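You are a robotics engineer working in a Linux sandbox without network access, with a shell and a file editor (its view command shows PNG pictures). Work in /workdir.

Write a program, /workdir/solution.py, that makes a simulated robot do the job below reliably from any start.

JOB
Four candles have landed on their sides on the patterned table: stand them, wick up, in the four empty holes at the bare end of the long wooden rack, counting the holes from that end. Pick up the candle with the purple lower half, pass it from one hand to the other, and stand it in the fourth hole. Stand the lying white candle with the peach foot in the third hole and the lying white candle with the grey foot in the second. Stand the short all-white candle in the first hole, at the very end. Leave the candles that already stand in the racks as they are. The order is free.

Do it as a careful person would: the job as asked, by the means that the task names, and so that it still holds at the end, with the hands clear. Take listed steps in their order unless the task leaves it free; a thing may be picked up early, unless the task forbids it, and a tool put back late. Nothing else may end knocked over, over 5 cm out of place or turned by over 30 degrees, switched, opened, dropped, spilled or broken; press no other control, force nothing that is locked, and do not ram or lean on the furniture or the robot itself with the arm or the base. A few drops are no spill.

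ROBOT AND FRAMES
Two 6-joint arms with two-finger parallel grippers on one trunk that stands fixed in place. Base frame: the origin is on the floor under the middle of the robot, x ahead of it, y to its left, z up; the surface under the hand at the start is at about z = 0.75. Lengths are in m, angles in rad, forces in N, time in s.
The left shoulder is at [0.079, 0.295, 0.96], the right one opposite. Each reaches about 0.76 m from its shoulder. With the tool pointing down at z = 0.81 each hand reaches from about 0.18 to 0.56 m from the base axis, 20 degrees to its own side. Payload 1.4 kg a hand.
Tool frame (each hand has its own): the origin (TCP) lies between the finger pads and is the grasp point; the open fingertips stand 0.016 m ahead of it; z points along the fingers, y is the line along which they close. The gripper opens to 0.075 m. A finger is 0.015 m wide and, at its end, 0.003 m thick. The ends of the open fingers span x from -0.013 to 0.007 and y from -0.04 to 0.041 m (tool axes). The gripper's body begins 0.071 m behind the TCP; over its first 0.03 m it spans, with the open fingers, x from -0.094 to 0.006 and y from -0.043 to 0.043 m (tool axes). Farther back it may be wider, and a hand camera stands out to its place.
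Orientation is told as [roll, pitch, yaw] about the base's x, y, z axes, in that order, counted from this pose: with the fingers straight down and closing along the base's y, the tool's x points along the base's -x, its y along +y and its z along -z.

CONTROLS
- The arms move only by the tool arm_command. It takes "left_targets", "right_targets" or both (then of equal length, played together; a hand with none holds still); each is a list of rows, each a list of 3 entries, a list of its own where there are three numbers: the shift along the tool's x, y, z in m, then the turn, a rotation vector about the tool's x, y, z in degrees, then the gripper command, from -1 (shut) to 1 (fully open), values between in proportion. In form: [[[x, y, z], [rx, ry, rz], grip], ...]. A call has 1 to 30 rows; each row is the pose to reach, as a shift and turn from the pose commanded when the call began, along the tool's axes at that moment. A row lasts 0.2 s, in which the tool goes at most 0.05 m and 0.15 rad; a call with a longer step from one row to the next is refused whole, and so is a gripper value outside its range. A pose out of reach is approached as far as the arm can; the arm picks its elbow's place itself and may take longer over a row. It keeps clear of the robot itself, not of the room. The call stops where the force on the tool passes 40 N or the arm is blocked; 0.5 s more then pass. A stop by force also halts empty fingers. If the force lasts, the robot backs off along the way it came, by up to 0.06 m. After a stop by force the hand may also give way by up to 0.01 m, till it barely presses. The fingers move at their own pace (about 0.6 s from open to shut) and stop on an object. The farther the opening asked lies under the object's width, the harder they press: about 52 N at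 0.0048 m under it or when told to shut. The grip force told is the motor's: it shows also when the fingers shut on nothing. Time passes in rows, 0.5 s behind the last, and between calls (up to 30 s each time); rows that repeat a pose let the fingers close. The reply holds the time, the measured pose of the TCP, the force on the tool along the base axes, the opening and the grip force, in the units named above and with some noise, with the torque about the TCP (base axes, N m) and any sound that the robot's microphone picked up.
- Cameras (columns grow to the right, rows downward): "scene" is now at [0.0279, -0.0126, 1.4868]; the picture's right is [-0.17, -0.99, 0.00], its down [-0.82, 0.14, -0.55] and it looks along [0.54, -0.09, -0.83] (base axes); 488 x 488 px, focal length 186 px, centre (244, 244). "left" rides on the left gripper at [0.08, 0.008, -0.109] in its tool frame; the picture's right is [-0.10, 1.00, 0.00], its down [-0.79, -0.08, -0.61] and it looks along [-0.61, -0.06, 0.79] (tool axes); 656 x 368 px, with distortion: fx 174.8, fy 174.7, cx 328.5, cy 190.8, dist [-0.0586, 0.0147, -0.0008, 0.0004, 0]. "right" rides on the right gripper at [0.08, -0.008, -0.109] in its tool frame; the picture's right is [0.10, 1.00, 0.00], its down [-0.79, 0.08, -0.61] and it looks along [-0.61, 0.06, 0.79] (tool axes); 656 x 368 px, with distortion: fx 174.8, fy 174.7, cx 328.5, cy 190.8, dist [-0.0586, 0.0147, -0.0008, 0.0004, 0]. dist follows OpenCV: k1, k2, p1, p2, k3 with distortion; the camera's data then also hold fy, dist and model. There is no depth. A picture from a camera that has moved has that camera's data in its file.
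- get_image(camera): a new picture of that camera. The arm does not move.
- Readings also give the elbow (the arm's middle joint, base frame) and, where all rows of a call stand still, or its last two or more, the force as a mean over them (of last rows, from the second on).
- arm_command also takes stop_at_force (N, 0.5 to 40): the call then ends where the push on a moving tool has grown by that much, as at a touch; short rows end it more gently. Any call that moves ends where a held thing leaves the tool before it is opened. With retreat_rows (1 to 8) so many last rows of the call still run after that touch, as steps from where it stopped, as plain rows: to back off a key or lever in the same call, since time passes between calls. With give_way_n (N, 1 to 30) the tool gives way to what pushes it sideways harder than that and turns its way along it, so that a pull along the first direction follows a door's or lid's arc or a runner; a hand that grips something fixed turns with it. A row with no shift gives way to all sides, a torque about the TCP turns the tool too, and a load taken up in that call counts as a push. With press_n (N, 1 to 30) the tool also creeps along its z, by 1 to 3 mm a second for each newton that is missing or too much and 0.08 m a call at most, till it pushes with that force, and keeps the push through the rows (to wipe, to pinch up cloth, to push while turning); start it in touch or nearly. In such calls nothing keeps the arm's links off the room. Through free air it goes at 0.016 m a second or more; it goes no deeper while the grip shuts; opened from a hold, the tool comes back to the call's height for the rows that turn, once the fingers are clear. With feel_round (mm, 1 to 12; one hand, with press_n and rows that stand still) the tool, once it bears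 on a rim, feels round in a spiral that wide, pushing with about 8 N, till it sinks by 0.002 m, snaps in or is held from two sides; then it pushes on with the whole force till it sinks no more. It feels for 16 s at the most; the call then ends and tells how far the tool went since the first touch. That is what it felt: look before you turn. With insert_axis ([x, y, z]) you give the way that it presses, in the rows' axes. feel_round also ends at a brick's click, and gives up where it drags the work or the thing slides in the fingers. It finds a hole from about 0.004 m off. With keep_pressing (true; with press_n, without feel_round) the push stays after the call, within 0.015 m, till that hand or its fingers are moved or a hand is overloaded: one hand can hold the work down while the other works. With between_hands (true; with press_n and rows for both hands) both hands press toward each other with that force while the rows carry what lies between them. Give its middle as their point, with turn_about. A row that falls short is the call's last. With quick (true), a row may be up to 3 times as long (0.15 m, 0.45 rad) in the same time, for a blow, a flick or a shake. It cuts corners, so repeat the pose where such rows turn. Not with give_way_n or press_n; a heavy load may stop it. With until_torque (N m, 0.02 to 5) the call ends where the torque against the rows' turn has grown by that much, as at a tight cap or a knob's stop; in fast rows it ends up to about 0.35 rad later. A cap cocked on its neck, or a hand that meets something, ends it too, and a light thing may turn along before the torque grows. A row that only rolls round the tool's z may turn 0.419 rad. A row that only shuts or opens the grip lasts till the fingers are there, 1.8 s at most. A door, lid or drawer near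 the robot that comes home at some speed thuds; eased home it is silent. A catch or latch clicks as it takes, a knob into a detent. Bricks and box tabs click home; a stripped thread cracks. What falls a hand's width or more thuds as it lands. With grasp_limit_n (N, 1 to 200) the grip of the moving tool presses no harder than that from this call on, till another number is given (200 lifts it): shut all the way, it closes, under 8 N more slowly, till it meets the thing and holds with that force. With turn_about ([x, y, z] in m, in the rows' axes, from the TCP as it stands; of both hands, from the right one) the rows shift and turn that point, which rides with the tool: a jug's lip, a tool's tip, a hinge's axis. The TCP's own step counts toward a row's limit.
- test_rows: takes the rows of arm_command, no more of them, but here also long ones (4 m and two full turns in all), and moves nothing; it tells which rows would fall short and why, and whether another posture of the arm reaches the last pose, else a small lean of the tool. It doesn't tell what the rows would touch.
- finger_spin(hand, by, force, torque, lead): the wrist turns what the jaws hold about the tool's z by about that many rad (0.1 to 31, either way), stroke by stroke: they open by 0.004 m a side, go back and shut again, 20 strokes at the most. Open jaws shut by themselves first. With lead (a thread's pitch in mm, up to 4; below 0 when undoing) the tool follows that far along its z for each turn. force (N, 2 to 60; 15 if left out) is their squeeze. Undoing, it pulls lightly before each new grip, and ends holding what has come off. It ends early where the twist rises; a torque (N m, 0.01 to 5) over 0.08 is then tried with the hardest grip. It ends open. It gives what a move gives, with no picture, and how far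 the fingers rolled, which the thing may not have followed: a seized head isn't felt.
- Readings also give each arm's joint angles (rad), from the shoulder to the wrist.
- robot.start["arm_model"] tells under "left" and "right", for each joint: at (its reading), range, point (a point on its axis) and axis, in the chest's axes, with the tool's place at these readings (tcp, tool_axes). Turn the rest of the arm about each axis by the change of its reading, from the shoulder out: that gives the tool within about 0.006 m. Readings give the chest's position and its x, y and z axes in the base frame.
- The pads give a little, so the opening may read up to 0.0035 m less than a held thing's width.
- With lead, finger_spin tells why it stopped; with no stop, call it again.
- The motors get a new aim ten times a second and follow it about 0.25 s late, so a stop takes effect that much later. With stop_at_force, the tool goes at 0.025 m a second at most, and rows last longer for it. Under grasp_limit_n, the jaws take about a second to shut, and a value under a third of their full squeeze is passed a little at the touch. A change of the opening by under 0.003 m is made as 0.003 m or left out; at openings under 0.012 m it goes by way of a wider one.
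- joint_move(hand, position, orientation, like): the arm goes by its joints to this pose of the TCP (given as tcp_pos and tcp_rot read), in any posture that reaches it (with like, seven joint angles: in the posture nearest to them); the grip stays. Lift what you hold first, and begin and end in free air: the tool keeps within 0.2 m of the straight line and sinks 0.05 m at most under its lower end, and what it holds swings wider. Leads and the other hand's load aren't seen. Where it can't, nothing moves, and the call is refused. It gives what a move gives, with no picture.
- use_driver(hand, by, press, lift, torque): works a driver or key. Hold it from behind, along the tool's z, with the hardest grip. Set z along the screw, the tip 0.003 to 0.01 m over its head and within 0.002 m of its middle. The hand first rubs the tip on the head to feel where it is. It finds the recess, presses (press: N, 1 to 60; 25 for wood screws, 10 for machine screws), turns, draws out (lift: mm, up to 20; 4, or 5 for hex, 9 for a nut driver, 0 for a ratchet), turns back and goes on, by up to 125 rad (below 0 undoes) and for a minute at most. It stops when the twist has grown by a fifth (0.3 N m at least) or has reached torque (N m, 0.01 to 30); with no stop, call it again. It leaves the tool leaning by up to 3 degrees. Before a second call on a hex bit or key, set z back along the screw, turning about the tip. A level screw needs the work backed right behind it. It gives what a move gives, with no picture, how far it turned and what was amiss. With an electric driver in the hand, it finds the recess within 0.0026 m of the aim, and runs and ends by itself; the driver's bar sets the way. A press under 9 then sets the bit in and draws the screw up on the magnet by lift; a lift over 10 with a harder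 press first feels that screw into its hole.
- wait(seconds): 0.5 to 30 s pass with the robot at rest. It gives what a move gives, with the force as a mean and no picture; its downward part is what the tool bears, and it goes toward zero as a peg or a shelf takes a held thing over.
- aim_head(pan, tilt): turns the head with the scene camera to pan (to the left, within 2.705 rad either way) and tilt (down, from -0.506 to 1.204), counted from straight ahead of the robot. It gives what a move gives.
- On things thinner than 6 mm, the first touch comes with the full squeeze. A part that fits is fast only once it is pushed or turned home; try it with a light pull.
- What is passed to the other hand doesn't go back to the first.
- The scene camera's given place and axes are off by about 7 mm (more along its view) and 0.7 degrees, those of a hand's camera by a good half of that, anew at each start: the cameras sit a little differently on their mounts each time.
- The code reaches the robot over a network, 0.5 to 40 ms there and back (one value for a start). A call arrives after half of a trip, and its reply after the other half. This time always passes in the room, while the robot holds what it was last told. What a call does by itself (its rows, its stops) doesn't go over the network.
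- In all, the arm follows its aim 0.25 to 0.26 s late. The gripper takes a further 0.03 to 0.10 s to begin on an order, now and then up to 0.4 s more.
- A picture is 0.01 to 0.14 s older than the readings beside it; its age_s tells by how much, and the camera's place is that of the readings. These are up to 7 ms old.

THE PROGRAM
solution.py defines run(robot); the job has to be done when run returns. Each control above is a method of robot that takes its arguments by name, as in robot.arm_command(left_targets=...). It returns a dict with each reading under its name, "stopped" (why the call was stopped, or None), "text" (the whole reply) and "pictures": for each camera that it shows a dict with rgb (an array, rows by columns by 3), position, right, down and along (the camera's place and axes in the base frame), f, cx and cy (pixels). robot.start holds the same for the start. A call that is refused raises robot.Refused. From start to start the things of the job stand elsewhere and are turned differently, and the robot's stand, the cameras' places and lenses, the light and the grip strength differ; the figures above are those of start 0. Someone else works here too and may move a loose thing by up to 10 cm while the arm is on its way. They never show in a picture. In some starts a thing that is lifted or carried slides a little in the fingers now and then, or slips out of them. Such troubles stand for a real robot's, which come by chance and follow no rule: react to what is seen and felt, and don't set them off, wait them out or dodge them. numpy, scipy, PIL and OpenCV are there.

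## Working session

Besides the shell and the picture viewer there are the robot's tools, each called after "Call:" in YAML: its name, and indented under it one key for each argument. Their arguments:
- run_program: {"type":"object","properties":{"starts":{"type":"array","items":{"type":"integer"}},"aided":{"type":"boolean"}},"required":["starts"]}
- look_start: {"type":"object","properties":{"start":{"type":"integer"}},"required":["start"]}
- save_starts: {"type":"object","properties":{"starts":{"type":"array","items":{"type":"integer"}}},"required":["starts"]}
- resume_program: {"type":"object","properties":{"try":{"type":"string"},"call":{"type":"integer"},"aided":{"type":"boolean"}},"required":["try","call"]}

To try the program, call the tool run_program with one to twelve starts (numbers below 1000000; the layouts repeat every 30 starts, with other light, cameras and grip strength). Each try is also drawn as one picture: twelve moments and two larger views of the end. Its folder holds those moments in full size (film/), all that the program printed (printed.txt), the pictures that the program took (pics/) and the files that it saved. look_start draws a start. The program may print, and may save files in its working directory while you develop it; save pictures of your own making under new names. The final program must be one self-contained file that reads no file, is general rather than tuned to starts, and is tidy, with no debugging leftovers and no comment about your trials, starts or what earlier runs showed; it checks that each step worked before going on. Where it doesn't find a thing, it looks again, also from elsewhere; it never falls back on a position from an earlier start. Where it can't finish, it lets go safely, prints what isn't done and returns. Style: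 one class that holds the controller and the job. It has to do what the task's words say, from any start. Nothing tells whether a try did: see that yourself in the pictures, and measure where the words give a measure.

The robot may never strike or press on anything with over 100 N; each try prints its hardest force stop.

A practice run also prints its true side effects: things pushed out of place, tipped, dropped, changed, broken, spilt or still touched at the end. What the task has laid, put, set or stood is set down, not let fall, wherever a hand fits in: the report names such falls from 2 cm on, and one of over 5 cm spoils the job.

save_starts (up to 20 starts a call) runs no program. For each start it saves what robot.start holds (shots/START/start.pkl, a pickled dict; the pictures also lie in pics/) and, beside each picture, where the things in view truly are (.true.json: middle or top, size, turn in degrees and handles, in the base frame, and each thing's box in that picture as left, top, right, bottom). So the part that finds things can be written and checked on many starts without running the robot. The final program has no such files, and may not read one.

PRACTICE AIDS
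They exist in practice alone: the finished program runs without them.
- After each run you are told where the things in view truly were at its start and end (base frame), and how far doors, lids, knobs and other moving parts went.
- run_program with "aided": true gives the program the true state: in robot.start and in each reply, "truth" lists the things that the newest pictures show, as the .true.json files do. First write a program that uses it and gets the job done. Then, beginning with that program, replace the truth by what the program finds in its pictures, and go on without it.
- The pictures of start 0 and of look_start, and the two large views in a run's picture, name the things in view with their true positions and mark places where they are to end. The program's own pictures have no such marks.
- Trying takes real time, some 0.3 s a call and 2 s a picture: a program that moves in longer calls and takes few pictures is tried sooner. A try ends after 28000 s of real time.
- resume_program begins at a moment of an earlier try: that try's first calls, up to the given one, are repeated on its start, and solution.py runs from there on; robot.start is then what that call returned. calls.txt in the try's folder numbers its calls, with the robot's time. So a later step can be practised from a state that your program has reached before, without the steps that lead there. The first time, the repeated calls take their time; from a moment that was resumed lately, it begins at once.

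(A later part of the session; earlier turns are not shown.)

```bash
cd /workdir; cat dev/p2_rack.py dev/p3_plan.py
```

```text
# ---------------------------------------------------------------- the rack in pictures

def make_rack(x, y, yaw, mirror):
    """One or a batch of rack frames; with mirror -1 the first hole lies right of the middle line."""
    along = level(yaw)
    axes = np.stack([along, np.cross(UP, along) * np.asarray(mirror)[..., None], along * 0 + UP], -2)
    return SimpleNamespace(origin=np.stack([x, y, x * 0 + RACK_TOP_Z], -1), axes=axes)


def on_rack(rack, points):
    return rack.origin[..., None, :] + np.asarray(points) @ rack.axes


def hole_ring(hole, radius, count):
    """Points round a hole's mouth, in the rack's frame."""
    middle = [hole * HOLE_PITCH, HOLE_STAGGER * (-1) ** hole, 0]
    return middle + radius * level((np.arange(count) + 0.5) * 2 * np.pi / count)


def hole_mouth(rack, hole):
    return on_rack(rack, hole_ring(hole, 0, 1))[0]


def hole_darkness(view, rack, hole):
    """0 if the hole is hidden or as light as the wood round it, 1 if it is black."""
    inner, outer = (project(view, on_rack(rack, hole_ring(hole, r, 8))) for r in (0.006, 0.017))
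    light = view.colour[..., 1]
    seen = sample(view.free, outer)
    wood = dot(sample(light, outer), seen) / (seen.sum(-1) + 0.01)
    dark = np.maximum(wood[..., None] - sample(light, inner), 0) / (wood[..., None] + 20)
    return np.mean(dark * sample(view.free, inner), -1)


def rack_score(view, rack, empty):
    """How well rack poses fit the picture: dark holes in a strip of wood that ends beside them."""
    near = np.sign(dot(view.p - rack.origin, rack.axes[..., 1, :]))[..., None, None]

    def wood(*spans):
        pixels = project(view, on_rack(rack, box_corners(*spans) * np.where([0, 1, 0], near, 1)))
        return np.mean((woodness(shades(view, sample(view.colour, pixels))) - 0.5) * sample(view.free, pixels), -1)

    lengthwise, crosswise = np.arange(RACK_END + 0.006, 0.2, 0.015), np.linspace(-0.028, 0.028, 7)
    sides = (wood(lengthwise, [-0.03, 0.03], [0]) * 2 - wood(lengthwise, [-0.041], [0])
             - wood(lengthwise, [0.041], [-RACK_HEIGHT]))
    end = wood([RACK_END + 0.006], crosswise, [0]) - wood([RACK_END - 0.008, RACK_END - 0.025], crosswise, [0])
    holes = np.mean([hole_darkness(view, rack, hole) for hole in empty], 0)
    return holes + 0.25 * (sides + end)


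def find_rack(view, empty, mirrors, height_leeway=1e-6):
    """Tries every dark spot in wood as one of the empty holes. None if there is no rack."""
    grid = plane_grid(MAP_FROM, MAP_TO, RACK_TOP_Z, CELL)
    s = shades(view, sample(view.colour, project(view, grid)))
    spot = ndimage.gaussian_filter(s.light, 8) - ndimage.gaussian_filter(s.light, 2.5)
    spot *= ndimage.gaussian_filter(woodness(s) * ramp(s.light, 0.4, 0.7), 8)
    peaks = np.flatnonzero(spot == ndimage.maximum_filter(spot, 15))
    spots = grid.reshape(-1, 3)[peaks[np.argsort(-spot.flat[peaks])[:16]]]
    yaws = np.radians(np.arange(0, 360, 2.5))
    guesses = []
    for mirror, hole in itertools.product(mirrors, {min(empty), max(empty)}):
        offsets = on_rack(make_rack(yaws * 0, yaws * 0, yaws, mirror), hole_ring(hole, 0, 1))[:, 0]
        poses = np.vstack([np.c_[(place - offsets)[:, :2], yaws] for place in spots])

        def score(x):
            return rack_score(view, make_rack(*x.T, mirror), empty)

        for start in poses[np.argsort(-score(poses))[:3]]:
            pose, value = climb(score, start, [0.002, 0.002, 0.02], 3)
            guesses.append((value, make_rack(*pose, mirror)))
    value, rack = max(guesses, key=lambda guess: guess[0])
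    dark = [hole for hole in range(HOLES_USED) if hole_darkness(view, rack, hole) > 0.4]
    motion, agreeing = align_rack(view, rack, dark, rack.origin, [0.03, 0.03, height_leeway, 1e-6, 1e-6, 0.1])
    view.rack_score = value  #DEV
    if value < 0.7 or agreeing < 12:
        return None
    return SimpleNamespace(origin=rack.origin + motion[:3], axes=rack.axes @ turn(motion[3:]).T)


def rack_edges(view, rack, empty):
    """Points on the rack's outline and hole rims, points just off the wood beside them, points
    farther along the same edge, and which of them belong to holes."""
    eye = (view.p - rack.origin) @ rack.axes.T
    near = np.sign(eye[1]) * RACK_HALF_WIDTH
    rows = []
    for x in np.r_[RACK_END + 0.005:0.26:0.005, 0.26:0.5:0.02]:
        rows.append(([x, -near * 0.95, 0], [0, -near, 0], [1, 0, 0], 0))
        rows.append(([x, near, 0.001 - RACK_HEIGHT], [0, near, 0], [1, 0, 0], 0))
    for t in np.linspace(0.1, 0.9, 12):
        if eye[0] > RACK_END:
            rows.append(([RACK_END + 0.001, near * (2 * t - 1), 0], [-1, 0, 0], [0, 1, 0], 0))
        side = near if eye[0] > RACK_END else -near
        rows.append(([RACK_END, side * 0.97, -RACK_HEIGHT * t], [-1, 0, 0], UP, 0))
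    for hole in empty:
        for point in hole_ring(hole, HOLE_RADIUS, 24):
            inward = hole_ring(hole, 0, 1)[0] - point
            rows.append((point, inward, np.cross(UP, inward), 1))
    points, outward, onward, is_hole = (np.array(column, float) for column in zip(*rows))
    return (on_rack(rack, points), on_rack(rack, points + 1e-4 * unit(outward)),
            on_rack(rack, points + 1e-4 * unit(onward)), is_hole > 0)


def wood_edges(view, at, normal, reach):
    """How far along each normal, within reach pixels, the wood ends, and how surely (0 to 1)."""
    steps = np.arange(-reach - 2, reach + 2.1, 0.5)
    pixels = at[:, None] + steps[:, None] * normal[:, None]
    colours = sample(view.colour, pixels)
    before = shades(view, colours[:, :-6])
    change = norm(colours[:, 2:-4] - colours[:, 4:-2]) / (norm(colours).max(1)[:, None] + 40)
    wooden = woodness(before) * ramp(before.light / (before.light.max(1)[:, None] + 0.01), 0.5, 0.7)
    steps = steps[3:-3]
    peak = steps[np.argmax(change * wooden * (1 - 0.3 * (steps / reach) ** 2), 1)]
    for _ in range(2):
        share = change ** 2 * ramp(np.abs(steps - peak[:, None]), 2.0, 1.5)
        peak = share @ steps / (share.sum(1) + 1e-9)
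    return peak, ramp((change * wooden).max(1), 0.025, 0.07) * (sample(view.free, pixels[:, 3:-3]).min(1) > 0.99)


def align_rack(view, rack, empty, pivot, leeway):
    """The shift and turn about the pivot (6 numbers, each held back by its leeway) that lay the
    rack's edges onto those in the picture, and how many points on hole rims then agree."""
    points, outside, onward, is_hole = rack_edges(view, rack, empty)

    def pixels(where, motion):
        return project(view, (where - pivot) @ turn(motion[3:6]).T + pivot + motion[:3])

    motion = np.zeros(8)
    for reach in (6, 5, 4, 3, 2, 2):
        at = pixels(points, motion)
        normal = unit(pixels(onward, motion) - at) @ [[0, 1], [-1, 0]]
        normal *= np.sign(dot(normal, pixels(outside, motion) - at))[:, None]
        offset, trust = wood_edges(view, at, normal, reach)
        weight = trust * np.where(is_hole, 1, 0.3) / (1 + (2.5 * offset / reach) ** 2) ** 2
        slopes = [dot(pixels(points, motion + 1e-5 * e) - at, normal) / 1e-5 for e in np.eye(8)[:6]]
        # The last two unknowns are the pixels by which glare widens the wood.
        J = np.column_stack(slopes + [is_hole, ~is_hole])
        stiffness = 1 / np.r_[leeway, 0.5, 0.3] ** 2
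        motion += np.linalg.solve(J.T @ (J * weight[:, None]) + np.diag(stiffness),
                                  J.T @ (weight * (offset - J[:, 6:] @ motion[6:])) - stiffness * motion)
    view.debug = (at, at + normal * offset[:, None], weight, motion)  #DEV
    return motion[:6], np.sum(trust * is_hole * (np.abs(offset) < 1.2))


def register_on_rack(view, rack, empty, pivot, spread):
    """Corrects the view's pose by the rack, trying shifts of up to spread metres. Leaves the
    view alone and returns False if the holes don't match."""
    shifts = np.array(list(itertools.product(np.arange(-spread, spread + 0.001, 0.003), repeat=3)))
    scores = rack_score(view, SimpleNamespace(origin=rack.origin + shifts, axes=rack.axes), empty)
    shift = shifts[np.argmax(scores - 5 * norm(shifts))]
    shifted = SimpleNamespace(origin=rack.origin + shift, axes=rack.axes)
    motion, agreeing = align_rack(view, shifted, empty, pivot + shift, [0.006] * 3 + [0.012] * 3)
    view.match = agreeing  #DEV
    if agreeing < 10:
        return False
    back = turn(-motion[3:])
    view.p, view.R = pivot + back @ (view.p - pivot - shift - motion[:3]), back @ view.R
    return True


# ---------------------------------------------------------------- the arm and the hand

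def arm_angles(hand, p, R):
    """For poses of the tool: the arm's heading, the wrist's pitch, swing and roll, and the
    least room that any joint has left (below zero: out of reach)."""
    wrist = p - R @ [0.044, 0, 0.1663] - [0.06, 0.3 * SIDE[hand], 0.96]
    yaw = np.arctan2(wrist[..., 1], wrist[..., 0])
    M = turn(-yaw[..., None] * UP) @ R @ FINGERS_DOWN
    pitch, swing = np.arctan2(M[..., 0, 2], M[..., 2, 2]), -np.arcsin(np.clip(M[..., 1, 2], -1, 1))
    roll = np.arctan2(M[..., 1, 0], M[..., 1, 1])
    out = norm(wrist[..., :2]) - 0.02 + 0.0739 * np.sin(pitch)
    up = wrist[..., 2] + 0.0739 * np.cos(pitch)
    span, rise, upper, fore = np.hypot(out, up), np.arctan2(up, out), 0.264, 0.2522

    def corner(a, b):
        return np.arccos(np.clip((a * a + span * span - b * b) / (2 * a * span), -1, 1))

    shoulder, forearm = np.pi / 2 - rise - corner(upper, fore), corner(fore, upper) - rise
    elbow = forearm + 1.8107 - shoulder
    bend = np.pi + pitch - shoulder - elbow
    room = np.min([1.536 - np.abs(bend), 1.536 - np.abs(swing), 2.059 - np.abs(roll), 2.0 - np.abs(yaw),
                   shoulder + 1.2, elbow - 0.35, 3.0 - elbow], 0)
    return np.stack([yaw, pitch, swing, roll], -1), room


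def tool_axes(angles):
    """The tool's rotation at the angles that arm_angles gives."""
    wrist = Rotation.from_euler("YXZ", angles[..., 1:]).as_matrix()
    return turn(angles[..., :1] * UP) @ wrist @ FINGERS_DOWN


def hand_parts(opening):
    """The corners of the hand's convex parts in the tool's frame; camera and stalk come last."""
    # A finger is a fin, given by (x, z, thickness).
    blade = [(0.005, 0.016, 0.003), (-0.007, 0.016, 0.003), (-0.05, -0.028, 0.017),
             (-0.05, -0.06, 0.025), (0.006, -0.06, 0.025)]
    heel = [(-0.05, -0.028, 0.017), (-0.097, -0.048, 0.025), (-0.097, -0.06, 0.025), (-0.05, -0.06, 0.025)]
    fingers = [np.array([(x, side * (opening / 2 + face * t), z) for x, z, t in part for face in (0, 1)])
               for side in (-1, 1) for part in (blade, heel)]
    return fingers + [box_corners((-0.097, 0.006), (-0.046, 0.046), (-0.085, -0.06)),
                      box_corners((-0.076, -0.012), (-0.032, 0.032), (-0.21, -0.085)),
                      box_corners((-0.012, 0.08), (-0.008, 0.008), (-0.125, -0.11)),
                      box_corners((0.07, 0.1), (-0.022, 0.022), (-0.133, -0.101))]


@functools.lru_cache(None)
def hand_cloud(opening):
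    """Points about a centimetre apart on the hand's parts."""
    t = np.linspace(0, 1, 11)[:, None]
    parts = hand_parts(opening)
    points = np.vstack(parts + [a + t * (b - a) for part in parts for a, b in itertools.combinations(part, 2)])
    return points[np.unique(np.round(points / 0.014), axis=0, return_index=True)[1]]


def find_fingers(view, p, R, opening):
    """How far, along the tool's axes, the dark fingers lie from where the tool's pose puts them
    in the hand's own picture, and how clearly they show (up to 1)."""
    z = np.arange(-0.034, 0.015, 0.004)
    outer = np.c_[z * 0 + 0.005, np.interp(z, [-0.034, -0.01, 0.014], [0.0178, 0.008, 0.0036]), z]
    inner = np.linspace([-0.007, 0.0008, 0.016], [-0.0414, 0.0028, -0.0192], len(z))
    edges = [(edge + [0, opening / 2, 0]) * [1, side, 1] for side in (-1, 1) for edge in (outer, inner)]
    outward = np.array([-1, 1, 1, -1])[:, None, None] * [0, 0.0012, 0]
    light = np.log(view.rgb.max(2) + 10)

    def score(shifts):
        beside, on = (sample(light, project(view, p + (edges + way + shifts[:, None, None]) @ R.T))
                      for way in (outward, -outward))
        return np.tanh(2 * (beside - on)).mean((1, 2))

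    shifts = box_corners(*[np.arange(-0.014, 0.015, 0.002)] * 3)
    return climb(score, shifts[np.argmax(score(shifts))], [0.001] * 3, 3)


def make_hold(grip_at, lean, depth=0.006):
    """A candle's pose in the tool's frame: gripped so far above its foot, the hand's camera on
    the side of the foot, and the wrist leaning toward the wick by lean degrees."""
    c, s = np.cos(np.radians(lean)), np.sin(np.radians(lean))
    axis = np.array([-c, 0, -s])
    return SimpleNamespace(foot=depth * np.array([-s, 0, c]) - grip_at * axis, axis=axis)


def hand_pose(hold, foot, axis, approach):
    """The tool's pose that gives a held candle this pose, the fingers coming along approach."""
    def frame(axis, toward):
        toward = unit(toward - dot(toward, axis) * axis)
        return np.array([axis, toward, np.cross(axis, toward)])

    R = frame(axis, approach).T @ frame(hold.axis, UP)
    return foot - R @ hold.foot, R


def with_tool(candle, p, R):
    """A candle's pose in the tool's frame, taken to the frame in which the tool has this pose."""
    return SimpleNamespace(foot=p + R @ candle.foot, axis=R @ candle.axis)


def in_tool(candle, p, R):
    return SimpleNamespace(foot=(candle.foot - p) @ R, axis=candle.axis @ R)


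def grip_height(hold):
    return -hold.foot @ hold.axis


def standing_holds():
    """Holds, with their merit, in which the hand's camera stays off the table as the candle is
    stood up and sees its foot; the steeper it looks down on the foot, the better."""
    holds = []
    for grip_at, lean in itertools.product(np.arange(0.06, 0.1, 0.004), range(6, 25, 3)):
        hold = make_hold(grip_at, lean)
        eye = np.array([0.08, 0, -0.109]) - hold.foot
        if eye @ hold.axis > 0.03 and eye[0] > -0.003:
            holds.append((hold, 30 * eye @ hold.axis))
    return holds


def passing_holds():
    """Holds, with their merit, that leave room on the candle for the other hand."""
    return [(make_hold(0.033, lean), -lean / 10) for lean in range(-15, -2, 3)]


def moving_holds(name):
    """Any holds near the middle, either way round, with their merit."""
    length, holds = CANDLES[name].length, []
    for share, lean in itertools.product(np.arange(0.2, 0.81, 0.1), (-20, -10, 0, 10)):
        hold, merit = make_hold(share * length, lean), -2 * abs(share - 0.45) - abs(lean) / 50
        holds += [(hold, merit), (SimpleNamespace(foot=hold.foot + length * hold.axis, axis=-hold.axis), merit - 0.5)]
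    return holds
```

```bash
cd /workdir; sed -n 1,330p dev/p4_job.py
```

```text
# ---------------------------------------------------------------- the controller and the job

class CandleJob:
    """A step that doesn't work raises RuntimeError; the table is then surveyed and the candle
    tried again."""

    def __init__(self, robot):
        self.robot = robot
        self.state = robot.start
        self.arms = {hand: self.new_arm(hand) for hand in SIDE}
        self.head_error = None
        self.cloth = None
        self.rack = None
        self.empty = [kind.hole for kind in CANDLES.values()]
        self.lying = {}
        self.standing = set()
        self.receiver = None

    def new_arm(self, hand):
        """What is kept about an arm; shift and twist take its reading to its true pose."""
        p, R = self.reading(hand)
        view = make_view(self.state["pictures"][hand])
        return SimpleNamespace(command=(p, R), opening=self.width(hand), shift=np.zeros(3), twist=np.eye(3),
                               lens_at=(view.p - p) @ R, lens_axes=R.T @ view.R, lens_trust=0.5,
                               located=False, carries=None, hold=None)

    # ---- readings

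    def reading(self, hand):
        angles = Rotation.from_euler("xyz", self.state[f"{hand}_tcp_rot"])
        return np.array(self.state[f"{hand}_tcp_pos"]), angles.as_matrix() @ FINGERS_DOWN

    def width(self, hand):
        return self.state[f"{hand}_grip_width"]

    def pose(self, hand):
        p, R = self.reading(hand)
        return p + self.arms[hand].shift, R @ self.arms[hand].twist

    def as_reading(self, hand, p, R):
        return p - self.arms[hand].shift, R @ self.arms[hand].twist.T

    def carried(self, hand):
        return with_tool(self.arms[hand].hold, *self.pose(hand))

    # ---- moving

    def send(self, hand, commands, stride=0.03):
        """Leads the arm through these commands, and checks that it and its load got there."""
        arm = self.arms[hand]
        path = [arm.command]
        for p, R in commands:
            p0, R0 = path[-1]
            swing = turn_vector(R0.T @ R)
            count = int(max(norm(p - p0) / stride, norm(swing) / 0.12)) + 1
            path += [(p0 + (p - p0) * k / count, R0 @ turn(swing * k / count)) for k in range(1, count + 1)]
        grip = float(np.clip(2 * arm.opening / FULL_OPENING - 1, -1, 1))
        for first in range(1, len(path), 24):
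            (p0, R0), part = arm.command, path[first:first + 24]
            rows = [[((p - p0) @ R0).tolist(), np.degrees(turn_vector(R0.T @ R)).tolist(), grip] for p, R in part]
            self.state = self.robot.arm_command(**{f"{hand}_targets": rows})
            arm.command = part[-1]
            p, R = self.reading(hand)
            astray = norm(p - part[-1][0]) > 0.035 or norm(turn_vector(R.T @ part[-1][1])) > 0.2
            if self.state["stopped"] or astray:
                arm.command = p, R
                raise RuntimeError(f"the {hand} arm stopped short ({self.state['stopped']})")
            if arm.carries and self.width(hand) < HELD_WIDTHS[0]:
                raise RuntimeError(f"the candle left the {hand} hand")

    def move(self, hand, p, R, stride=0.02):
        self.send(hand, [self.as_reading(hand, p, R)], stride)

    def nudge(self, hand, shift, swing=np.zeros(3), stride=0.01):
        """Adds a shift and a turn to the command, which also makes up for the arm's lag."""
        p, R = self.arms[hand].command
        self.send(hand, [(p + shift, turn(swing) @ R)], stride)

    def set_fingers(self, hand, opening):
        self.arms[hand].opening = opening
        self.send(hand, [self.arms[hand].command] * 2)

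    def lag(self, hand):
        """How far the hand stays above its command; it grows as the hand bears on something."""
        return self.reading(hand)[0][2] - self.arms[hand].command[0][2]

    def joint_room(self, hand, p, R):
        return arm_angles(hand, *self.as_reading(hand, p, R))[1]

    def clearance(self, points, ignore=None):
        """Each point's distance from the plate, the rack and the candles, lying or standing."""
        local = (points - self.rack.origin) @ self.rack.axes.T
        gaps = [box_distance(points, *np.transpose(PLATE)),
                box_distance(local, [RACK_END, -RACK_HALF_WIDTH, -1], [2, RACK_HALF_WIDTH, 0]),
                box_distance(local, [(HOLES_USED - 0.4) * HOLE_PITCH, -0.04, -1], [2, 0.04, 0.21])]
        for hole in set(range(HOLES_USED)) - set(self.empty):
            mouth = hole_mouth(self.rack, hole)
            gaps.append(segment_distance(points, mouth, mouth + 0.19 * UP) - RADIUS - 0.06 * local[..., 2])
        for name in set(self.lying) - {ignore}:
            gaps.append(segment_distance(points, *candle_points(name, self.lying[name])) - RADIUS)
        return np.min(gaps, 0)

    def travel(self, hand, p, R):
        """Goes to a pose through free air, by the flattest of a set of arcs that keeps clear."""
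        arm, (p0, R0) = self.arms[hand], self.pose(hand)
        start, end = (arm_angles(hand, *self.as_reading(hand, *pose))[0] for pose in ((p0, R0), (p, R)))
        count = int(max(norm(p - p0) / 0.025, norm(end - start) / 0.11)) + 3
        t = np.linspace(0, 1, count + 1)[1:, None]
        axes = tool_axes(start + t * (end - start)) @ arm.twist
        body = hand_cloud(round(max(self.width(hand), arm.opening), 2))
        thickness = np.zeros(len(body))
        if arm.carries:
            body = np.vstack([body, candle_points(arm.carries, arm.hold, 15)])
            thickness = np.r_[thickness, [RADIUS] * 15]

        def arc(bulge):
            return p0 + t * (p - p0) + np.sin(np.pi * t) * bulge

        def cost(bulge):
            points = arc(bulge)[:, None] + body @ axes.transpose(0, 2, 1)
            gaps = (np.minimum(self.clearance(points), points[..., 2] - TABLE_Z) - thickness).min(1)
            tight = np.maximum(0.08 - self.joint_room(hand, arc(bulge), axes), 0)
            return 400 * np.sum(np.maximum(0.03 - gaps, 0) ** 2) + 20 * np.sum(tight ** 2) + norm(bulge - 0.02 * UP)

        bulge = min(box_corners((-0.07, -0.035, 0, 0.035), (-0.05, 0, 0.05), (0, 0.03, 0.07, 0.12)), key=cost)
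        note('travel', hand, p, bulge, cost(bulge))  #DEV
        self.send(hand, list(zip(*self.as_reading(hand, arc(bulge), axes))), 0.04)

    def park(self, hand):
        place = PARK * [1, SIDE[hand], 1]
        self.arms[hand].opening = FULL_OPENING
        if self.rack is None:
            self.move(hand, place, FINGERS_DOWN, 0.03)
        elif norm(self.pose(hand)[0] - place) > 0.05:
            self.travel(hand, place, FINGERS_DOWN)

    # ---- looking

    def picture(self, camera):
        """A view from where the camera is believed to be, with the robot's own parts hidden."""
        view = make_view(self.robot.get_image(camera=camera)["pictures"][camera])
        if camera in self.arms:
            p, R = self.pose(camera)
            view.p, view.R = p + R @ self.arms[camera].lens_at, R @ self.arms[camera].lens_axes
        else:
            hide(view, box_corners(*PLATE), 1)
        for hand, arm in self.arms.items():
            p, R = self.pose(hand)
            parts = hand_parts(self.width(hand))[:-2 if hand == camera else None]
            if arm.carries:
                parts.append(np.vstack(parts[:4]))
            for part in parts:
                hide(view, p + part @ R.T, 2 if hand == camera else 5)
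        balance(view, 0.6 if camera in self.arms else 1.3)
        record(self, camera, view)  #DEV
        return view

    def trust(self, hand, view):
        """Takes the hand's true pose from its registered view."""
        arm, (p, R) = self.arms[hand], self.reading(hand)
        seen = view.R @ arm.lens_axes.T
        arm.shift, arm.twist = view.p - seen @ arm.lens_at - p, R.T @ seen
        if not self.arms[OTHER[hand]].located:
            self.arms[OTHER[hand]].shift = arm.shift
        arm.located = True

    def look(self, hand):
        """The hand's view, registered on the cloth."""
        arm, view = self.arms[hand], self.picture(hand)
        if self.width(hand) > 0.07:
            error, trust = find_fingers(view, *self.pose(hand), self.width(hand))
            if trust > arm.lens_trust:
                arm.lens_at, arm.lens_trust = arm.lens_at - error, trust
        pivot = self.pose(hand)[0]
        if not any(register_on_cloth(view, self.cloth, pivot, spread) for spread in (2 if arm.located else 8, 12)):
            note('cloth match', view.match)  #DEV
            raise RuntimeError(f"the {hand} camera doesn't recognise the cloth")
        self.trust(hand, view)
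        note('look', hand, view.match, arm.shift * 1000, np.degrees(turn_vector(arm.twist)))  #DEV
        return view

    def search(self, view, name):
        """Looks for a candle all over the table; notes where it lies if it is found."""
        taken = [candle_points(other, candle) for other, candle in self.lying.items() if other != name]
        taken += [on_rack(self.rack, [[RACK_END + RADIUS, y, RADIUS - RACK_HEIGHT], [1, y, RADIUS - RACK_HEIGHT]])
                  for y in np.arange(-0.03, 0.031, 0.015)]
        candle = find_lying(view, name, *WORK_AREA, taken)
        note('search', name, candle.foot, np.degrees(heading(candle.axis)), candle.score)  #DEV
        if candle.score > 0.1:
            self.lying[name] = candle
        return candle.score > 0.1

    def survey(self):
        """With both hands parked, finds the cloth, the rack and the candles from the head."""
        for hand in SIDE:
            self.park(hand)
        view = self.picture("scene")
        if self.head_error is None:
            # The known spacing of the holes tells how high the camera truly is.
            self.rack = find_rack(view, self.empty, (-1, 1), 0.02)
            if self.rack is None:
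                raise RuntimeError("the rack isn't found")
            self.head_error = (self.rack.origin[2] - RACK_TOP_Z) * view.R[:, 2] / view.R[2, 2]
        view.p = view.p - self.head_error
        self.cloth = map_cloth(view)
        self.rack = (self.empty and find_rack(view, self.empty, [round(np.linalg.det(self.rack.axes))])) or self.rack
        self.empty = [hole for hole in range(HOLES_USED) if hole_darkness(view, self.rack, hole) > 0.45]
        note('rack', self.rack.origin, self.rack.axes[0], view.rack_score, self.empty, self.head_error)  #DEV
        self.standing = {name for name, kind in CANDLES.items() if kind.hole not in self.empty}
        self.lying = {}
        for name in ("purple", "peach", "grey", "short"):
            if name not in self.standing:
                self.search(view, name)

    def look_down_on(self, hand, place):
        """The hand's view from well above a place on the table."""
        def cost(p):
            gap = self.clearance(p + hand_cloud(FULL_OPENING) @ FINGERS_DOWN).min()
            return norm(p - above) + 10 * max(0.03 - gap, 0) + max(0.1 - self.joint_room(hand, p, FINGERS_DOWN), 0)

        above = np.r_[place[:2], TABLE_Z + 0.14]
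        self.arms[hand].opening = FULL_OPENING
        self.travel(hand, min(above + box_corners(np.arange(-0.2, 0.15, 0.02), [0], (0, 0.05)), key=cost), FINGERS_DOWN)
        return self.look(hand)

    def follow_hold(self, hand, view, play=0.001):
        """Measures anew where the candle's foot is, as it may have slid in the fingers."""
        arm = self.arms[hand]
        candle = trace_foot(view, self.carried(hand), np.clip(grip_height(arm.hold) - 0.015, 0.01, 0.045), play)
        if candle:
            arm.hold = in_tool(candle, *self.pose(hand))
        note('hold', hand, bool(candle), arm.hold.foot * 1000, view.traced)  #DEV
        return candle

    def look_at_rack(self, hand, view, spread):
        """Registers the view on the rack, past the carried candle."""
        candle, (p, R), free = self.carried(hand), self.pose(hand), view.free.copy()
        ring = level(np.arange(12) * np.pi / 6)[:, :2] @ [R[:, 1], np.cross(R[:, 1], candle.axis)] * RADIUS
        hide(view, np.vstack([candle.foot + ring, candle.foot + 0.1 * candle.axis + ring]), 1)
        if not any(register_on_rack(view, self.rack, self.empty, p, reach) for reach in (spread, 0.021)):
            raise RuntimeError("the rack isn't where it was")
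        view.free = free
        self.trust(hand, view)

    # ---- picking up

    def plan_grasp(self, name, candle, hands, holds):
        """The best hand and hold, of those given, for a candle that lies so; or None."""
        plans = []
        for hand, (hold, merit) in itertools.product(hands, holds):
            p, R = hand_pose(hold, candle.foot, candle.axis, -UP)
            room = self.joint_room(hand, p + np.outer([-0.01, 0.04], UP), R).min()
            if room > 0.03:
                gap = min(self.clearance(p + z * UP + hand_cloud(GRASP_OPENING) @ R.T, name).min() for z in (0, 0.04))
                merit += 3 * min(room, 0.1) + 100 * min(gap, 0.008) + 0.2 * room + SIDE[hand] * p[1]
                plans += [SimpleNamespace(hand=hand, hold=hold, merit=merit)] if gap > 0.003 else []
                if gap > 0.003: plans[-1].info = (round(room, 2), round(gap, 3), round(grip_height(hold), 3), np.degrees(np.arcsin(-hold.axis[2])).round())  #DEV
        return max(plans, key=lambda plan: plan.merit, default=None)

    def next_step(self, name):
        """What has to be done with a candle once it is picked up, and the hands and holds for it."""
        if name != "purple":
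            return self.stand, list(SIDE), standing_holds()
        if self.receiver:
            return self.stand, [self.receiver], standing_holds()
        return self.pass_over, list(SIDE), passing_holds()

    def handle(self, name):
        """Picks a candle up and takes its next step; one that lies awkwardly is only laid better."""
        step, hands, holds = self.next_step(name)

        def choose():
            for action, choices in ((step, holds), (self.lay_down, moving_holds(name))):
                plan = self.plan_grasp(name, self.lying[name], hands, choices)
                if plan:
                    note('plan', name, plan.hand, action.__name__, plan.info)  #DEV
                    return plan.hand, plan.hold, action
            raise RuntimeError("no hand can get at the candle")

        hand, looked = choose()[0], None
        while hand != looked:
            hands = hands if looked is None else [hand]
            self.park(OTHER[hand])
            view = self.look_down_on(hand, candle_points(name, self.lying[name]).mean(0))
            if not self.search(view, name):
                raise RuntimeError("the candle isn't where it was")
            looked, (hand, hold, action) = hand, choose()
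        self.grasp(hand, name, hold)
        action(hand)

    def lower_to(self, hand, p, R):
        """From just above a pose on the table, goes down to it till the hand bears lightly."""
        now = self.pose(hand)
        self.nudge(hand, p + 0.01 * UP - now[0], turn_vector(R @ now[1].T))
        self.nudge(hand, (p - 0.004 * UP - self.pose(hand)[0]).clip(-0.016, 0.016))

    def shut(self, hand):
        self.set_fingers(hand, 0)
        if not HELD_WIDTHS[0] < self.width(hand) < HELD_WIDTHS[1]:
            raise RuntimeError("the fingers missed the candle")

    def grasp(self, hand, name, hold):
        """Goes down round the candle, looking on the way that it stays put, and lifts it."""
        arm, candle = self.arms[hand], self.lying[name]
        p, R = hand_pose(hold, candle.foot, candle.axis, -UP)
        arm.opening = GRASP_OPENING
        self.travel(hand, p + 0.04 * UP, R)
        seen = fit_lying(self.look(hand), name, candle)
        note('locate', (seen.foot - candle.foot) * 1000, np.degrees(heading(seen.axis)), seen.score)  #DEV
        if seen.score < 0.35 * candle.score:
            raise RuntimeError("the candle isn't where it was")
        self.lower_to(hand, *hand_pose(hold, seen.foot, seen.axis, -UP))
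        self.shut(hand)

        # The fingers have centred the candle, which still lies on the table.
        view, (p, R) = self.look(hand), self.pose(hand)
        axis = unit(np.cross(UP, R[:, 1]) * (np.cross(UP, R[:, 1]) @ seen.axis))
        below = p + np.cross(axis, R[:, 1]) * (TABLE_Z + RADIUS - p[2]) / np.cross(axis, R[:, 1])[2]
        arm.hold = in_tool(SimpleNamespace(foot=below + (seen.foot - below) @ axis * axis, axis=axis), p, R)
        if abs(arm.hold.foot[0] - 0.06) < 0.035 and not self.follow_hold(hand, view, 0.003):
            raise RuntimeError("the candle isn't held as meant")
        note('grasped', arm.hold.foot * 1000, arm.hold.axis, 'planned', hold.foot * 1000, 'lag', self.lag(hand), self.width(hand))  #DEV
        arm.carries = name
        del self.lying[name]
        self.nudge(hand, 0.04 * UP)

    # ---- passing over and laying down
```

```bash
cd /workdir; sed -n 331,700p dev/p4_job.py; cat dev/shim.py dev/lib.py dev/build.py dev/ed.py dev/crop.py
```

```text
    def pass_over(self, giver):
        """Passes the candle to the other hand, low over the table, and has that hand stand it."""
        taker, name = OTHER[giver], self.arms[giver].carries
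        axis = np.array([np.cos(0.35), 0, np.sin(0.35)])
        foot, across = np.array([0.3, -0.03, 0.85]), np.array([0.0, 1.0, 0.0])
        approach = {hand: np.cross(across, axis) - 1.4 * SIDE[hand] * across for hand in SIDE}
        hold = make_hold(0.09, 22, 0.002)
        self.travel(giver, *hand_pose(self.arms[giver].hold, foot, axis, approach[giver]))
        self.follow_hold(giver, self.look(giver))
        candle = self.carried(giver)
        p, R = hand_pose(hold, candle.foot, candle.axis, approach[taker])
        self.travel(taker, p - 0.06 * unit(approach[taker]), R)
        for distance in (0.025, 0, 0):
            view = self.look(taker)
            now = self.pose(taker)
            note('taker at', (now[0] - p) * 1000)  #DEV
            self.arms[taker].opening = GRASP_OPENING
            self.nudge(taker, p - distance * unit(approach[taker]) - now[0], turn_vector(R @ now[1].T))
        self.shut(taker)
        self.arms[taker].carries, self.receiver = name, taker
        self.follow_hold(giver, self.look(giver))
        view = self.look(taker)
        self.arms[taker].hold = in_tool(self.carried(giver), *self.pose(taker))
        note('passed', self.arms[taker].hold.foot * 1000, self.arms[taker].hold.axis, 'planned', hold.foot * 1000, hold.axis)  #DEV
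        self.let_go(giver, -0.06 * unit(approach[giver]))
        self.park(giver)
        self.follow_hold(taker, self.look(taker), 0.004)
        self.stand(taker)

    def let_go(self, hand, retreat):
        self.arms[hand].carries = None
        self.set_fingers(hand, max(RELEASE_OPENING, self.arms[hand].opening))
        self.nudge(hand, retreat)

    def lay_down(self, hand):
        """Lays the carried candle on a free piece of cloth, where it is easy to pick up again."""
        arm, name = self.arms[hand], self.arms[hand].carries
        places = []
        for x, y, yaw in box_corners(np.arange(0.28, 0.41, 0.03), np.arange(-0.25, 0.21, 0.05), np.arange(-2, 2.1, 0.4)):
            foot = [x, y, TABLE_Z + RADIUS] - level(yaw) * CANDLES[name].length / 2
            candle, (p, R) = SimpleNamespace(foot=foot, axis=level(yaw)), hand_pose(arm.hold, foot, level(yaw), -UP)
            line = candle_points(name, candle, 15)
            if (self.joint_room(hand, p + np.outer([0, 0.04], UP), R).min() > 0.08 and self.clearance(line).min() > 0.03
                    and self.clearance(p + hand_cloud(RELEASE_OPENING) @ R.T).min() > 0.015):
                bare = sample(self.cloth[0], (line[:, :2] - MAP_FROM) / CELL)[:, 3].mean()
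                places.append((3 * bare - abs(yaw) - 2 * norm(np.array([x - 0.33, y])), candle))
        if not places:
            raise RuntimeError("there is no room to lay the candle down")
        places = [candle for _, candle in sorted(places, key=lambda place: -place[0])[:30]]
        candle = next((c for c in places if self.plan_grasp(name, c, *self.next_step(name)[1:])), places[0])
        note('lay', candle.foot, np.degrees(heading(candle.axis)))  #DEV
        p, R = hand_pose(arm.hold, candle.foot, candle.axis, -UP)
        self.travel(hand, p + 0.04 * UP, R)
        self.look(hand)
        self.lower_to(hand, p, R)
        self.let_go(hand, 0.045 * UP)
        self.lying[name] = candle

    # ---- standing up

    def plan_approach(self, hand, mouth):
        """The level direction from which the hand best reaches a hole."""
        def merit(yaw):
            p, R = hand_pose(self.arms[hand].hold, mouth - HOLE_DEPTH * UP, UP, level(yaw))
            gap = min(self.clearance(p - back * level(yaw) + hand_cloud(RELEASE_OPENING) @ R.T).min()
                      for back in (0, 0.05))
            return 100 * min(gap, 0.018) + 5 * min(self.joint_room(hand, p, R), 0.3) - abs(yaw + 0.2 * SIDE[hand])

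        return level(max(np.radians(np.arange(-60, 61, 4)), key=merit))

    def stand(self, hand):
        """Stands the carried candle in its hole and lets go."""
        arm, name = self.arms[hand], self.arms[hand].carries
        mouth = hole_mouth(self.rack, CANDLES[name].hole)
        approach = self.plan_approach(hand, mouth)
        self.travel(hand, *hand_pose(arm.hold, mouth + 0.06 * (UP - approach), unit(UP + 0.25 * approach), approach))
        view = self.look(hand)
        self.follow_hold(hand, view)
        self.look_at_rack(hand, view, 0.009)
        self.move(hand, *hand_pose(arm.hold, mouth + 0.025 * UP, UP, approach))
        for step in range(30):
            view = self.picture(hand)
            if (self.carried(hand).foot - mouth)[2] > 0.006:
                self.follow_hold(hand, view)
            self.look_at_rack(hand, view, 0.003 if step else 0.009)
            candle, (p, R) = self.carried(hand), self.pose(hand)
            miss, height = (candle.foot - mouth) * [1, 1, 0], (candle.foot - mouth)[2]
            note_insertion(self, hand, view, mouth)  #DEV
            if height < -0.008:
                break
            sink = max(0.4 * (height - 0.001), 0.001) if norm(miss) > 0.001 or height > 0.006 else 0.005
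            swing = 0.7 * np.cross(candle.axis, UP) * (height > 0.008)
            self.nudge(hand, np.cross(swing, p - candle.foot) - 0.8 * miss - sink * UP, swing)
        else:
            raise RuntimeError("the candle doesn't go into its hole")
        self.nudge(hand, -(HOLE_DEPTH + height + 0.004) * UP, stride=0.005)
        note('seated', (self.carried(hand).foot - mouth) * 1000, self.lag(hand))  #DEV
        self.let_go(hand, -0.06 * approach + 0.015 * UP)
        self.empty.remove(CANDLES[name].hole)

    # ---- the job

    def recover(self):
        """After a setback, draws empty hands back and has a full one lay its candle down."""
        for hand, arm in self.arms.items():
            if self.width(hand) < HELD_WIDTHS[0]:
                arm.carries = None
        holder = max(SIDE, key=lambda hand: (self.arms[hand].carries is not None, hand == self.receiver))
        for hand in (OTHER[holder], holder):
            p, R = self.pose(hand)
            if hand == holder and self.arms[hand].carries:
                self.nudge(hand, 0.04 * UP)
                self.lay_down(hand)
            elif norm(p - PARK * [1, SIDE[hand], 1]) > 0.05:
                self.let_go(hand, -0.04 * R[:, 2])
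                self.park(hand)

    def run(self):
        self.state = self.robot.aim_head(pan=0, tilt=0.72)
        for _ in range(8):
            self.survey()
            waiting = [name for name in ORDER if name not in self.standing]
            if not waiting:
                break
            try:
                self.handle(waiting[0])
            except RuntimeError as setback:
                print(f"{waiting[0]} candle: {setback}")
                self.recover()


def run(robot):
    CandleJob(robot).run()


# ======== development recorder
import pickle, copy, traceback, sys
np.set_printoptions(precision=3, suppress=True, linewidth=250)
LOG, NOTES, LAST, CALLS, TRUTH = [], [], {}, [], {}
TN={'short':'short candle','grey':'grey dipped candle','peach':'peach dipped candle','purple':'lilac dipped candle'}
HN=['last free rack hole','fifth free rack hole','fourth free rack hole','third free rack hole']
def _f(a):
    if isinstance(a,(float,np.floating)): return f'{a:.3f}'
    if isinstance(a,np.ndarray): return '['+' '.join(f'{x:.1f}' if abs(a).max()>1.05 else f'{x:.3f}' for x in a.ravel())+']'
    if isinstance(a,tuple): return '('+' '.join(map(_f,a))+')'
    return str(a)
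def note(*a):
    NOTES.append(f'c{len(CALLS)} p{len(LOG)-1} '+' '.join(map(_f,a)))
    open('notes.txt','a').write(NOTES[-1]+'\n')
_print=print
def print(*a): note('PRINT',*a); _print(*a)
def record(job,camera,view):
    st={k:copy.deepcopy(v) for k,v in vars(job).items() if k not in('robot','state','cloth')}
    LOG.append(dict(cam=camera,pic=LAST['pic'],truth=LAST['truth'],call=len(CALLS),job=st,tag=[f.name for f in traceback.extract_stack()[-6:-2]],
                    r={k:v for k,v in job.state.items() if k not in('pictures','arm_model')}))
def note_insertion(job,hand,view,mouth):
    c=job.carried(hand); name=job.arms[hand].carries; o=['ins',(c.foot-mouth)*1000,'tilt',np.degrees(c.axis[:2])*1.0001,'n',int(view.match),'lag',round(job.lag(hand)*1000)]
    T={t['name']:t for t in LAST['truth'] or []}; h=HN[CANDLES[name].hole]
    if TN[name] in T and h in TRUTH:
        t=T[TN[name]]; e=c.foot+c.axis*t['size'][2]/2-mouth-(np.array(t['centre'])-TRUTH[h]['top']-[0,0,0.024]); o+=['err',e*1000.01,'truetilt',t['tilt']]
    note(*o)
class Recorder:
    def __init__(s,robot):
        s._r=robot; s.Refused=robot.Refused; s.start={k:v for k,v in robot.start.items() if k!='truth'}
    def __getattr__(s,name):
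        def call(**kw):
            r=dict(getattr(s._r,name)(**kw)); truth=r.pop('truth',None)
            CALLS.append((name,kw,{k:v for k,v in r.items() if k!='pictures'}))
            if name=='get_image':
                LAST.update(pic=r['pictures'][kw['camera']],truth=truth); TRUTH.update({t['name']:t for t in truth or []})
            extra={k:v for k,v in r.items() if k not in s.start and 'allow' not in k and 'mean' not in k and k!='taken'}
            if extra or r.get('stopped'): note('REPLY',r.get('stopped'),extra)
            return r
        return call
def run(robot):
    try: CandleJob(Recorder(robot)).run()
    except Exception: print(traceback.format_exc()[-900:])
    finally: pickle.dump(LOG,open('log.pkl','wb')); pickle.dump(CALLS,open('moves.pkl','wb'))
import sys,pickle,json,time,glob,os
for _f in sorted(glob.glob('/workdir/dev/p[0-9]_*.py')): exec(compile(open(_f).read(),_f,'exec'))
np.set_printoptions(precision=3,suppress=True,linewidth=200)
TN={'short':'short candle','grey':'grey dipped candle','peach':'peach dipped candle','purple':'lilac dipped candle'}
HN=['last free rack hole','fifth free rack hole','fourth free rack hole','third free rack hole']
def load(run): return pickle.load(open(sorted(glob.glob(f'/workdir/runs/{run}'))[-1]+'/log.pkl','rb'))
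def canvas(v,sc=2):
    im=np.clip(v.rgb,0,255)[...,::-1].copy(); im[v.free<0.5]=im[v.free<0.5]*0.75+np.array([50,0,0])
    return cv2.resize(im.astype(np.uint8),None,fx=sc,fy=sc,interpolation=cv2.INTER_CUBIC)
def dots(im,px,col,sc=2,r=1):
    for p in np.reshape(px,(-1,2)):
        if abs(p).max()<5000: cv2.circle(im,tuple(int(round(((c+0.5)*sc-0.5)*8)) for c in p),int(r*8),col,-1,cv2.LINE_AA,3)
def grid_save(ims,cols,name='v/a.png'):
    ims=list(ims); H=max(i.shape[0] for i in ims); W=max(i.shape[1] for i in ims)
    ims=[np.pad(i,((0,H-i.shape[0]),(0,W-i.shape[1]),(0,0))) for i in ims]
    while len(ims)%cols: ims.append(ims[0]*0)
    cv2.imwrite('/workdir/'+name,np.vstack([np.hstack(ims[i:i+cols]) for i in range(0,len(ims),cols)]))
def note(*a): pass
def record(*a): pass
import glob,sys
s=''.join(open(f).read() for f in sorted(glob.glob('/workdir/dev/p[0-9]_*.py')))
if 'final' in sys.argv: s=''.join(l for l in s.splitlines(True) if '#DEV' not in l)
else:
    s+=open('/workdir/dev/shim.py').read()
    for f in sys.argv[1:]: s+=open(f).read()
compile(s,'s','exec'); open('/workdir/solution.py','w').write(s); print(len(s.splitlines()),'lines')
def sub(f,*pairs):
    f='/workdir/dev/'+f; s=open(f).read()
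    for a,b in zip(pairs[::2],pairs[1::2]):
        if isinstance(a,tuple):
            assert s.count(a[0])==1,(a[0],s.count(a[0])); i=s.index(a[0]); j=s.index(a[1],i+1) if a[1] else len(s); s=s[:i]+b+s[j:]
        else:
            assert s.count(a)==1,(a,s.count(a)); s=s.replace(a,b)
    open(f,'w').write(s)
exec(open('/workdir/dev/lib.py').read())
# crop.py RUN idx,idx [cols] [scale] [r0:r1,c0:c1]
log=load(sys.argv[1]); a=sys.argv[2:]+[None]*4
idx=[i for p in a[0].split(',') for i in (range(int(p.split('-')[0]),int(p.split('-')[1])+1) if '-' in p else [int(p)])]
sc=float(a[2] or 2); ims=[]
for i in idx:
    im=log[i]['pic']['rgb'][...,::-1]
    im=eval('im['+(a[3] or '0:190,280:380')+']') if log[i]['cam']!='scene' else im[220:488,60:428]
    im=cv2.resize(im,None,fx=sc,fy=sc,interpolation=cv2.INTER_CUBIC if sc>1 else cv2.INTER_AREA); cv2.putText(im,f"{i}{log[i]['cam'][0]}",(3,im.shape[0]-6),0,0.6,(0,0,255),2); ims.append(im)
grid_save(ims,int(a[1] or 8))
```

```bash
cd /workdir; cut -c1-210 runs/011_start7/notes.txt | grep -v ' travel \| search ' | sed -n 1,400p | awk 'NR<=75 || NR>=185'
```

```text
c4 p0 rack [0.494 -0.062 0.797] [-0.005 1.000 -0.000] 1.571 [0, 1, 2, 3, 5] [-0.001 -0.000 0.001]
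c4 p0 plan short right stand (0.170 0.010 0.064 24.000)
c6 p1 look right 0.965 [-2.0 16.2 -2.3] [0.092 -0.031 -0.782]
c6 p1 plan short right stand (0.190 0.009 0.064 24.000)
c8 p2 look right 0.954 [-2.1 16.3 -3.2] [0.346 -0.580 -0.685]
c8 p2 locate [-1.6 1.4 0.0] 1.060 0.482
c11 p2 PRINT short candle: the fingers missed the candle
c15 p3 rack [0.494 -0.062 0.797] [-0.004 1.000 0.000] 1.567 [0, 1, 2, 3, 5] [-0.001 -0.000 0.001]
c15 p3 plan short left stand (0.580 0.004 0.084 15.000)
c17 p4 look left 0.969 [0.5 27.6 -2.2] [-3.6 0.4 1.4]
c17 p4 plan short left stand (0.670 0.004 0.084 15.000)
c19 p5 look left 0.943 [-1.0 25.1 -3.1] [-3.5 -1.1 1.0]
c19 p5 locate [0.036 0.016 0.000] 24.411 0.522
c23 p6 look left 0.929 [-0.9 24.8 -2.9] [-3.4 -1.1 0.8]
c23 p6 hold left True [79.3 0.0 28.7] (0.000 0.000 0.840 0.903 [0.0 -19.8] [0.971 0.667] 0.024)
c23 p6 grasped [79.3 0.0 28.7] [-0.963 -0.000 -0.271] planned [79.6 0.0 27.5] lag 0.008 0.021
c26 p7 look left 0.897 [1.0 27.2 -7.0] [-2.8 1.8 2.8]
c26 p7 hold left True [79.1 0.0 28.6] (0.000 0.000 0.470 0.598 [0.2 -3.0] [0.779 0.614] 0.030)
c28 p8 hold left True [79.1 0.0 28.6] (0.000 0.000 0.550 0.516 [0.0 -5.6] [0.844 0.672] 0.032)
c28 p8 ins [-0.2 -2.8 23.0] tilt [0.309 -0.083] n 15 lag 3 err [0.3 0.1 -1.5] truetilt 1
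c30 p9 hold left True [79.1 0.0 28.6] (0.000 0.200 0.517 0.567 [0.0 -1.8] [0.831 0.655] 0.042)
c30 p9 ins [-0.1 -1.7 13.9] tilt [0.758 -0.444] n 22 lag 2 err [3.0 -0.4 -0.6] truetilt 1
c32 p10 hold left True [79.1 0.0 28.6] (0.000 0.200 0.505 0.569 [0.0 -3.0] [0.910 0.887] 0.048)
c32 p10 ins [-2.2 -0.5 10.2] tilt [0.234 -0.191] n 27 lag 3 err [0.104 -0.781 -0.325] truetilt 0
c34 p11 ins [-2.8 0.1 6.6] tilt [0.174 -0.094] n 36 lag 1 err [0.4 0.0 2.1] truetilt 0
c36 p12 ins [-0.3 1.3 1.1] tilt [-0.167 -0.061] n 31 lag -1 err [-0.536 0.190 -0.358] truetilt 0
c38 p13 ins [-0.3 1.3 0.2] tilt [-0.039 -0.102] n 36 lag -1 err [-0.374 0.130 -0.270] truetilt 0
c40 p14 ins [-0.3 1.2 -1.2] tilt [0.040 -0.163] n 42 lag -3 err [-0.2 -0.1 1.3] truetilt 0
c42 p15 ins [-0.1 1.1 -3.5] tilt [0.004 -0.274] n 48 lag -2 err [-0.064 -0.293 -0.044] truetilt 0
c44 p16 ins [0.8 0.1 -5.4] tilt [0.030 -0.313] n 48 lag -3 err [-0.109 -0.403 0.132] truetilt 0
c46 p17 ins [0.8 -0.0 -8.2] tilt [0.074 -0.331] n 48 lag -1 err [-0.123 -0.548 0.287] truetilt 0
c47 p17 seated [1.7 -0.4 -23.9] 0.003
c52 p18 rack [0.496 -0.062 0.797] [-0.008 1.000 0.000] 1.554 [1, 2, 3, 5] [-0.001 -0.000 0.001]
c52 p18 plan peach left stand (0.550 0.008 0.080 18.000)
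c54 p19 look left 0.965 [-3.3 25.3 -0.2] [-3.2 1.4 1.3]
c54 p19 plan peach left stand (0.620 0.011 0.084 15.000)
c56 p20 look left 0.946 [-2.3 23.2 1.3] [-3.2 1.1 1.2]
c56 p20 locate [0.836 0.005 0.000] 0.335 0.426
c60 p21 look left 0.933 [-1.0 24.6 1.7] [-3.0 1.1 1.1]
c60 p21 hold left True [82.0 -0.2 28.4] (0.200 0.200 0.566 0.751 [0.0 -21.8] [0.961 0.806] 0.027)
c60 p21 grasped [82.0 -0.2 28.4] [-0.967 -0.000 -0.255] planned [79.6 0.0 27.5] lag 0.007 0.021
c63 p22 look left 0.876 [-0.9 23.4 -7.6] [-2.3 1.6 3.0]
c63 p22 hold left True [83.1 -0.2 28.7] (0.000 0.000 0.576 0.569 [-1.2 -5.0] [0.907 0.825] 0.032)
c65 p23 hold left True [86.2 -0.8 29.5] (0.600 0.200 0.460 0.397 [-3.2 -8.4] [0.578 0.639] 0.035)
c65 p23 ins [-3.2 -3.5 18.1] tilt [0.793 -0.379] n 22 lag 0 err [-2.7 -1.3 -1.4] truetilt 3
c67 p24 hold left True [86.4 -0.2 29.6] (-0.600 -0.200 0.563 0.416 [-0.2 -4.0] [0.791 0.825] 0.045)
c67 p24 ins [-0.4 1.5 11.6] tilt [0.580 -0.232] n 37 lag 0 err [-1.3 0.1 -0.9] truetilt 3
c69 p25 hold left True [86.4 -0.2 29.6] (0.000 0.000 0.533 0.438 [0.0 -6.0] [0.865 0.241] 0.043)
c69 p25 ins [0.8 0.8 7.0] tilt [0.328 -0.049] n 39 lag 0 err [-1.5 -0.3 -0.5] truetilt 2
c71 p26 ins [0.9 0.7 5.1] tilt [0.360 0.020] n 38 lag 0 err [-1.4 -0.2 -0.4] truetilt 2
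c73 p27 ins [1.2 0.5 4.1] tilt [0.278 0.104] n 36 lag 1 err [-1.3 -0.3 -0.4] truetilt 2
c75 p28 ins [0.8 0.8 2.5] tilt [0.277 0.091] n 42 lag 1 err [-0.668 -0.036 -0.979] truetilt 2
c77 p29 ins [0.5 1.0 1.3] tilt [0.331 0.047] n 31 lag 0 err [-0.8 0.1 -1.2] truetilt 2
c79 p30 ins [0.206 0.924 -0.538] tilt [0.375 -0.048] n 33 lag 0 err [-1.1 -0.2 -1.0] truetilt 2
c81 p31 ins [2.0 -0.8 -0.9] tilt [-0.181 0.380] n 32 lag 4 err [-1.4 -0.1 -0.4] truetilt 2
c83 p32 ins [1.2 -0.0 -1.7] tilt [-0.191 0.234] n 33 lag 4 err [-1.2 -0.6 -0.2] truetilt 2
c85 p33 ins [1.2 -0.0 -2.7] tilt [-0.383 0.421] n 32 lag 4 err [-1.5 -0.2 -0.2] truetilt 2
c87 p34 ins [1.2 0.1 -3.4] tilt [-0.708 0.586] n 30 lag 4 err [-1.2 0.2 -0.9] truetilt 2
c89 p35 ins [1.2 0.1 -3.4] tilt [-0.718 0.565] n 33 lag 5 err [-1.2 0.2 -1.0] truetilt 2
c91 p36 ins [1.1 0.1 -3.7] tilt [-1.1 0.6] n 32 lag 6 err [-1.1 0.2 -1.2] truetilt 1
c93 p37 ins [0.8 0.2 -3.9] tilt [-1.3 0.6] n 22 lag 6 err [-1.7 0.4 -0.5] truetilt 1
c95 p38 ins [1.2 -0.0 -7.5] tilt [-1.6 0.8] n 31 lag 8 err [-1.9 -0.4 -1.0] truetilt 1
c97 p39 PRINT peach candle: the rack isn't where it was
c98 p39 lay [0.203 -0.000 0.761] -0.000
c100 p40 look left 0.949 [2.1 27.0 -2.3] [-3.5 -0.2 1.1]
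c106 p41 rack [0.491 -0.062 0.797] [0.003 1.000 0.000] 1.550 [1, 2, 3, 5] [-0.001 -0.000 0.001]
c106 p41 plan peach right stand (0.260 0.030 0.092 24.000)
c108 p42 look right 0.968 [-2.0 16.0 -4.3] [0.133 -0.169 -0.844]
c108 p42 plan peach right stand (0.270 0.030 0.092 24.000)
c110 p43 look right 0.958 [-2.1 16.9 -5.4] [0.275 -0.430 -0.796]
c110 p43 locate [0.660 0.189 0.000] 0.552 0.344
c114 p44 look right 0.953 [-1.5 16.1 -5.0] [0.131 -0.534 -0.864]
c114 p44 hold right True [84.9 -0.2 42.6] (0.200 0.000 0.381 0.929 [-0.6 -3.6] [0.613 0.326] 0.034)
c114 p44 grasped [84.9 -0.2 42.6] [-0.917 0.000 -0.400] planned [81.6 0.0 42.9] lag 0.007 0.021
c117 p45 look right 0.869 [-2.3 17.8 -4.8] [-0.3 0.5 -1.5]
RuntimeError: the left arm stopped short (None)

During handling of the above exception, another exception occurred:

Traceback (most recent call last):
  File "solution.py", line 1255, in run
    try: CandleJob(Recorder(robot)).run()
         ~~~~~~~~~~~~~~~~~~~~~~~~~~~~~~^^
  File "solution.py", line 1208, in run
    self.recover()
    ~~~~~~~~~~~~^^
  File "solution.py", line 1191, in recover
    self.nudge(hand, 0.04 * UP)
    ~~~~~~~~~~^^^^^^^^^^^^^^^^^
  File "solution.py", line 828, in nudge
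    self.send(hand, [(p + shift, turn(swing) @ R)], stride)
    ~~~~~~~~~^^^^^^^^^^^^^^^^^^^^^^^^^^^^^^^^^^^^^^^^^^^^^^
  File "solution.py", line 818, in send
    raise RuntimeError(f"the {hand} arm stopped short ({self.state['stopped']})")
RuntimeError: the left arm stopped short (None)
```

```bash
cd /workdir; python dev/crop.py 011_start7 86-97 6 2 0:200,270:390; ls runs/011_start7 runs/011_start7/film
```

```text
runs/011_start7:
calls.txt
film
film.png
log.pkl
moves.pkl
notes.txt
pics
printed.txt
solution.py

runs/011_start7/film:
00_0s.png
01_22s.png
02_41s.png
03_63s.png
04_79s.png
05_102s.png
06_121s.png
07_153s.png
08_175s.png
09_211s.png
10_249s.png
11_288s.png
```

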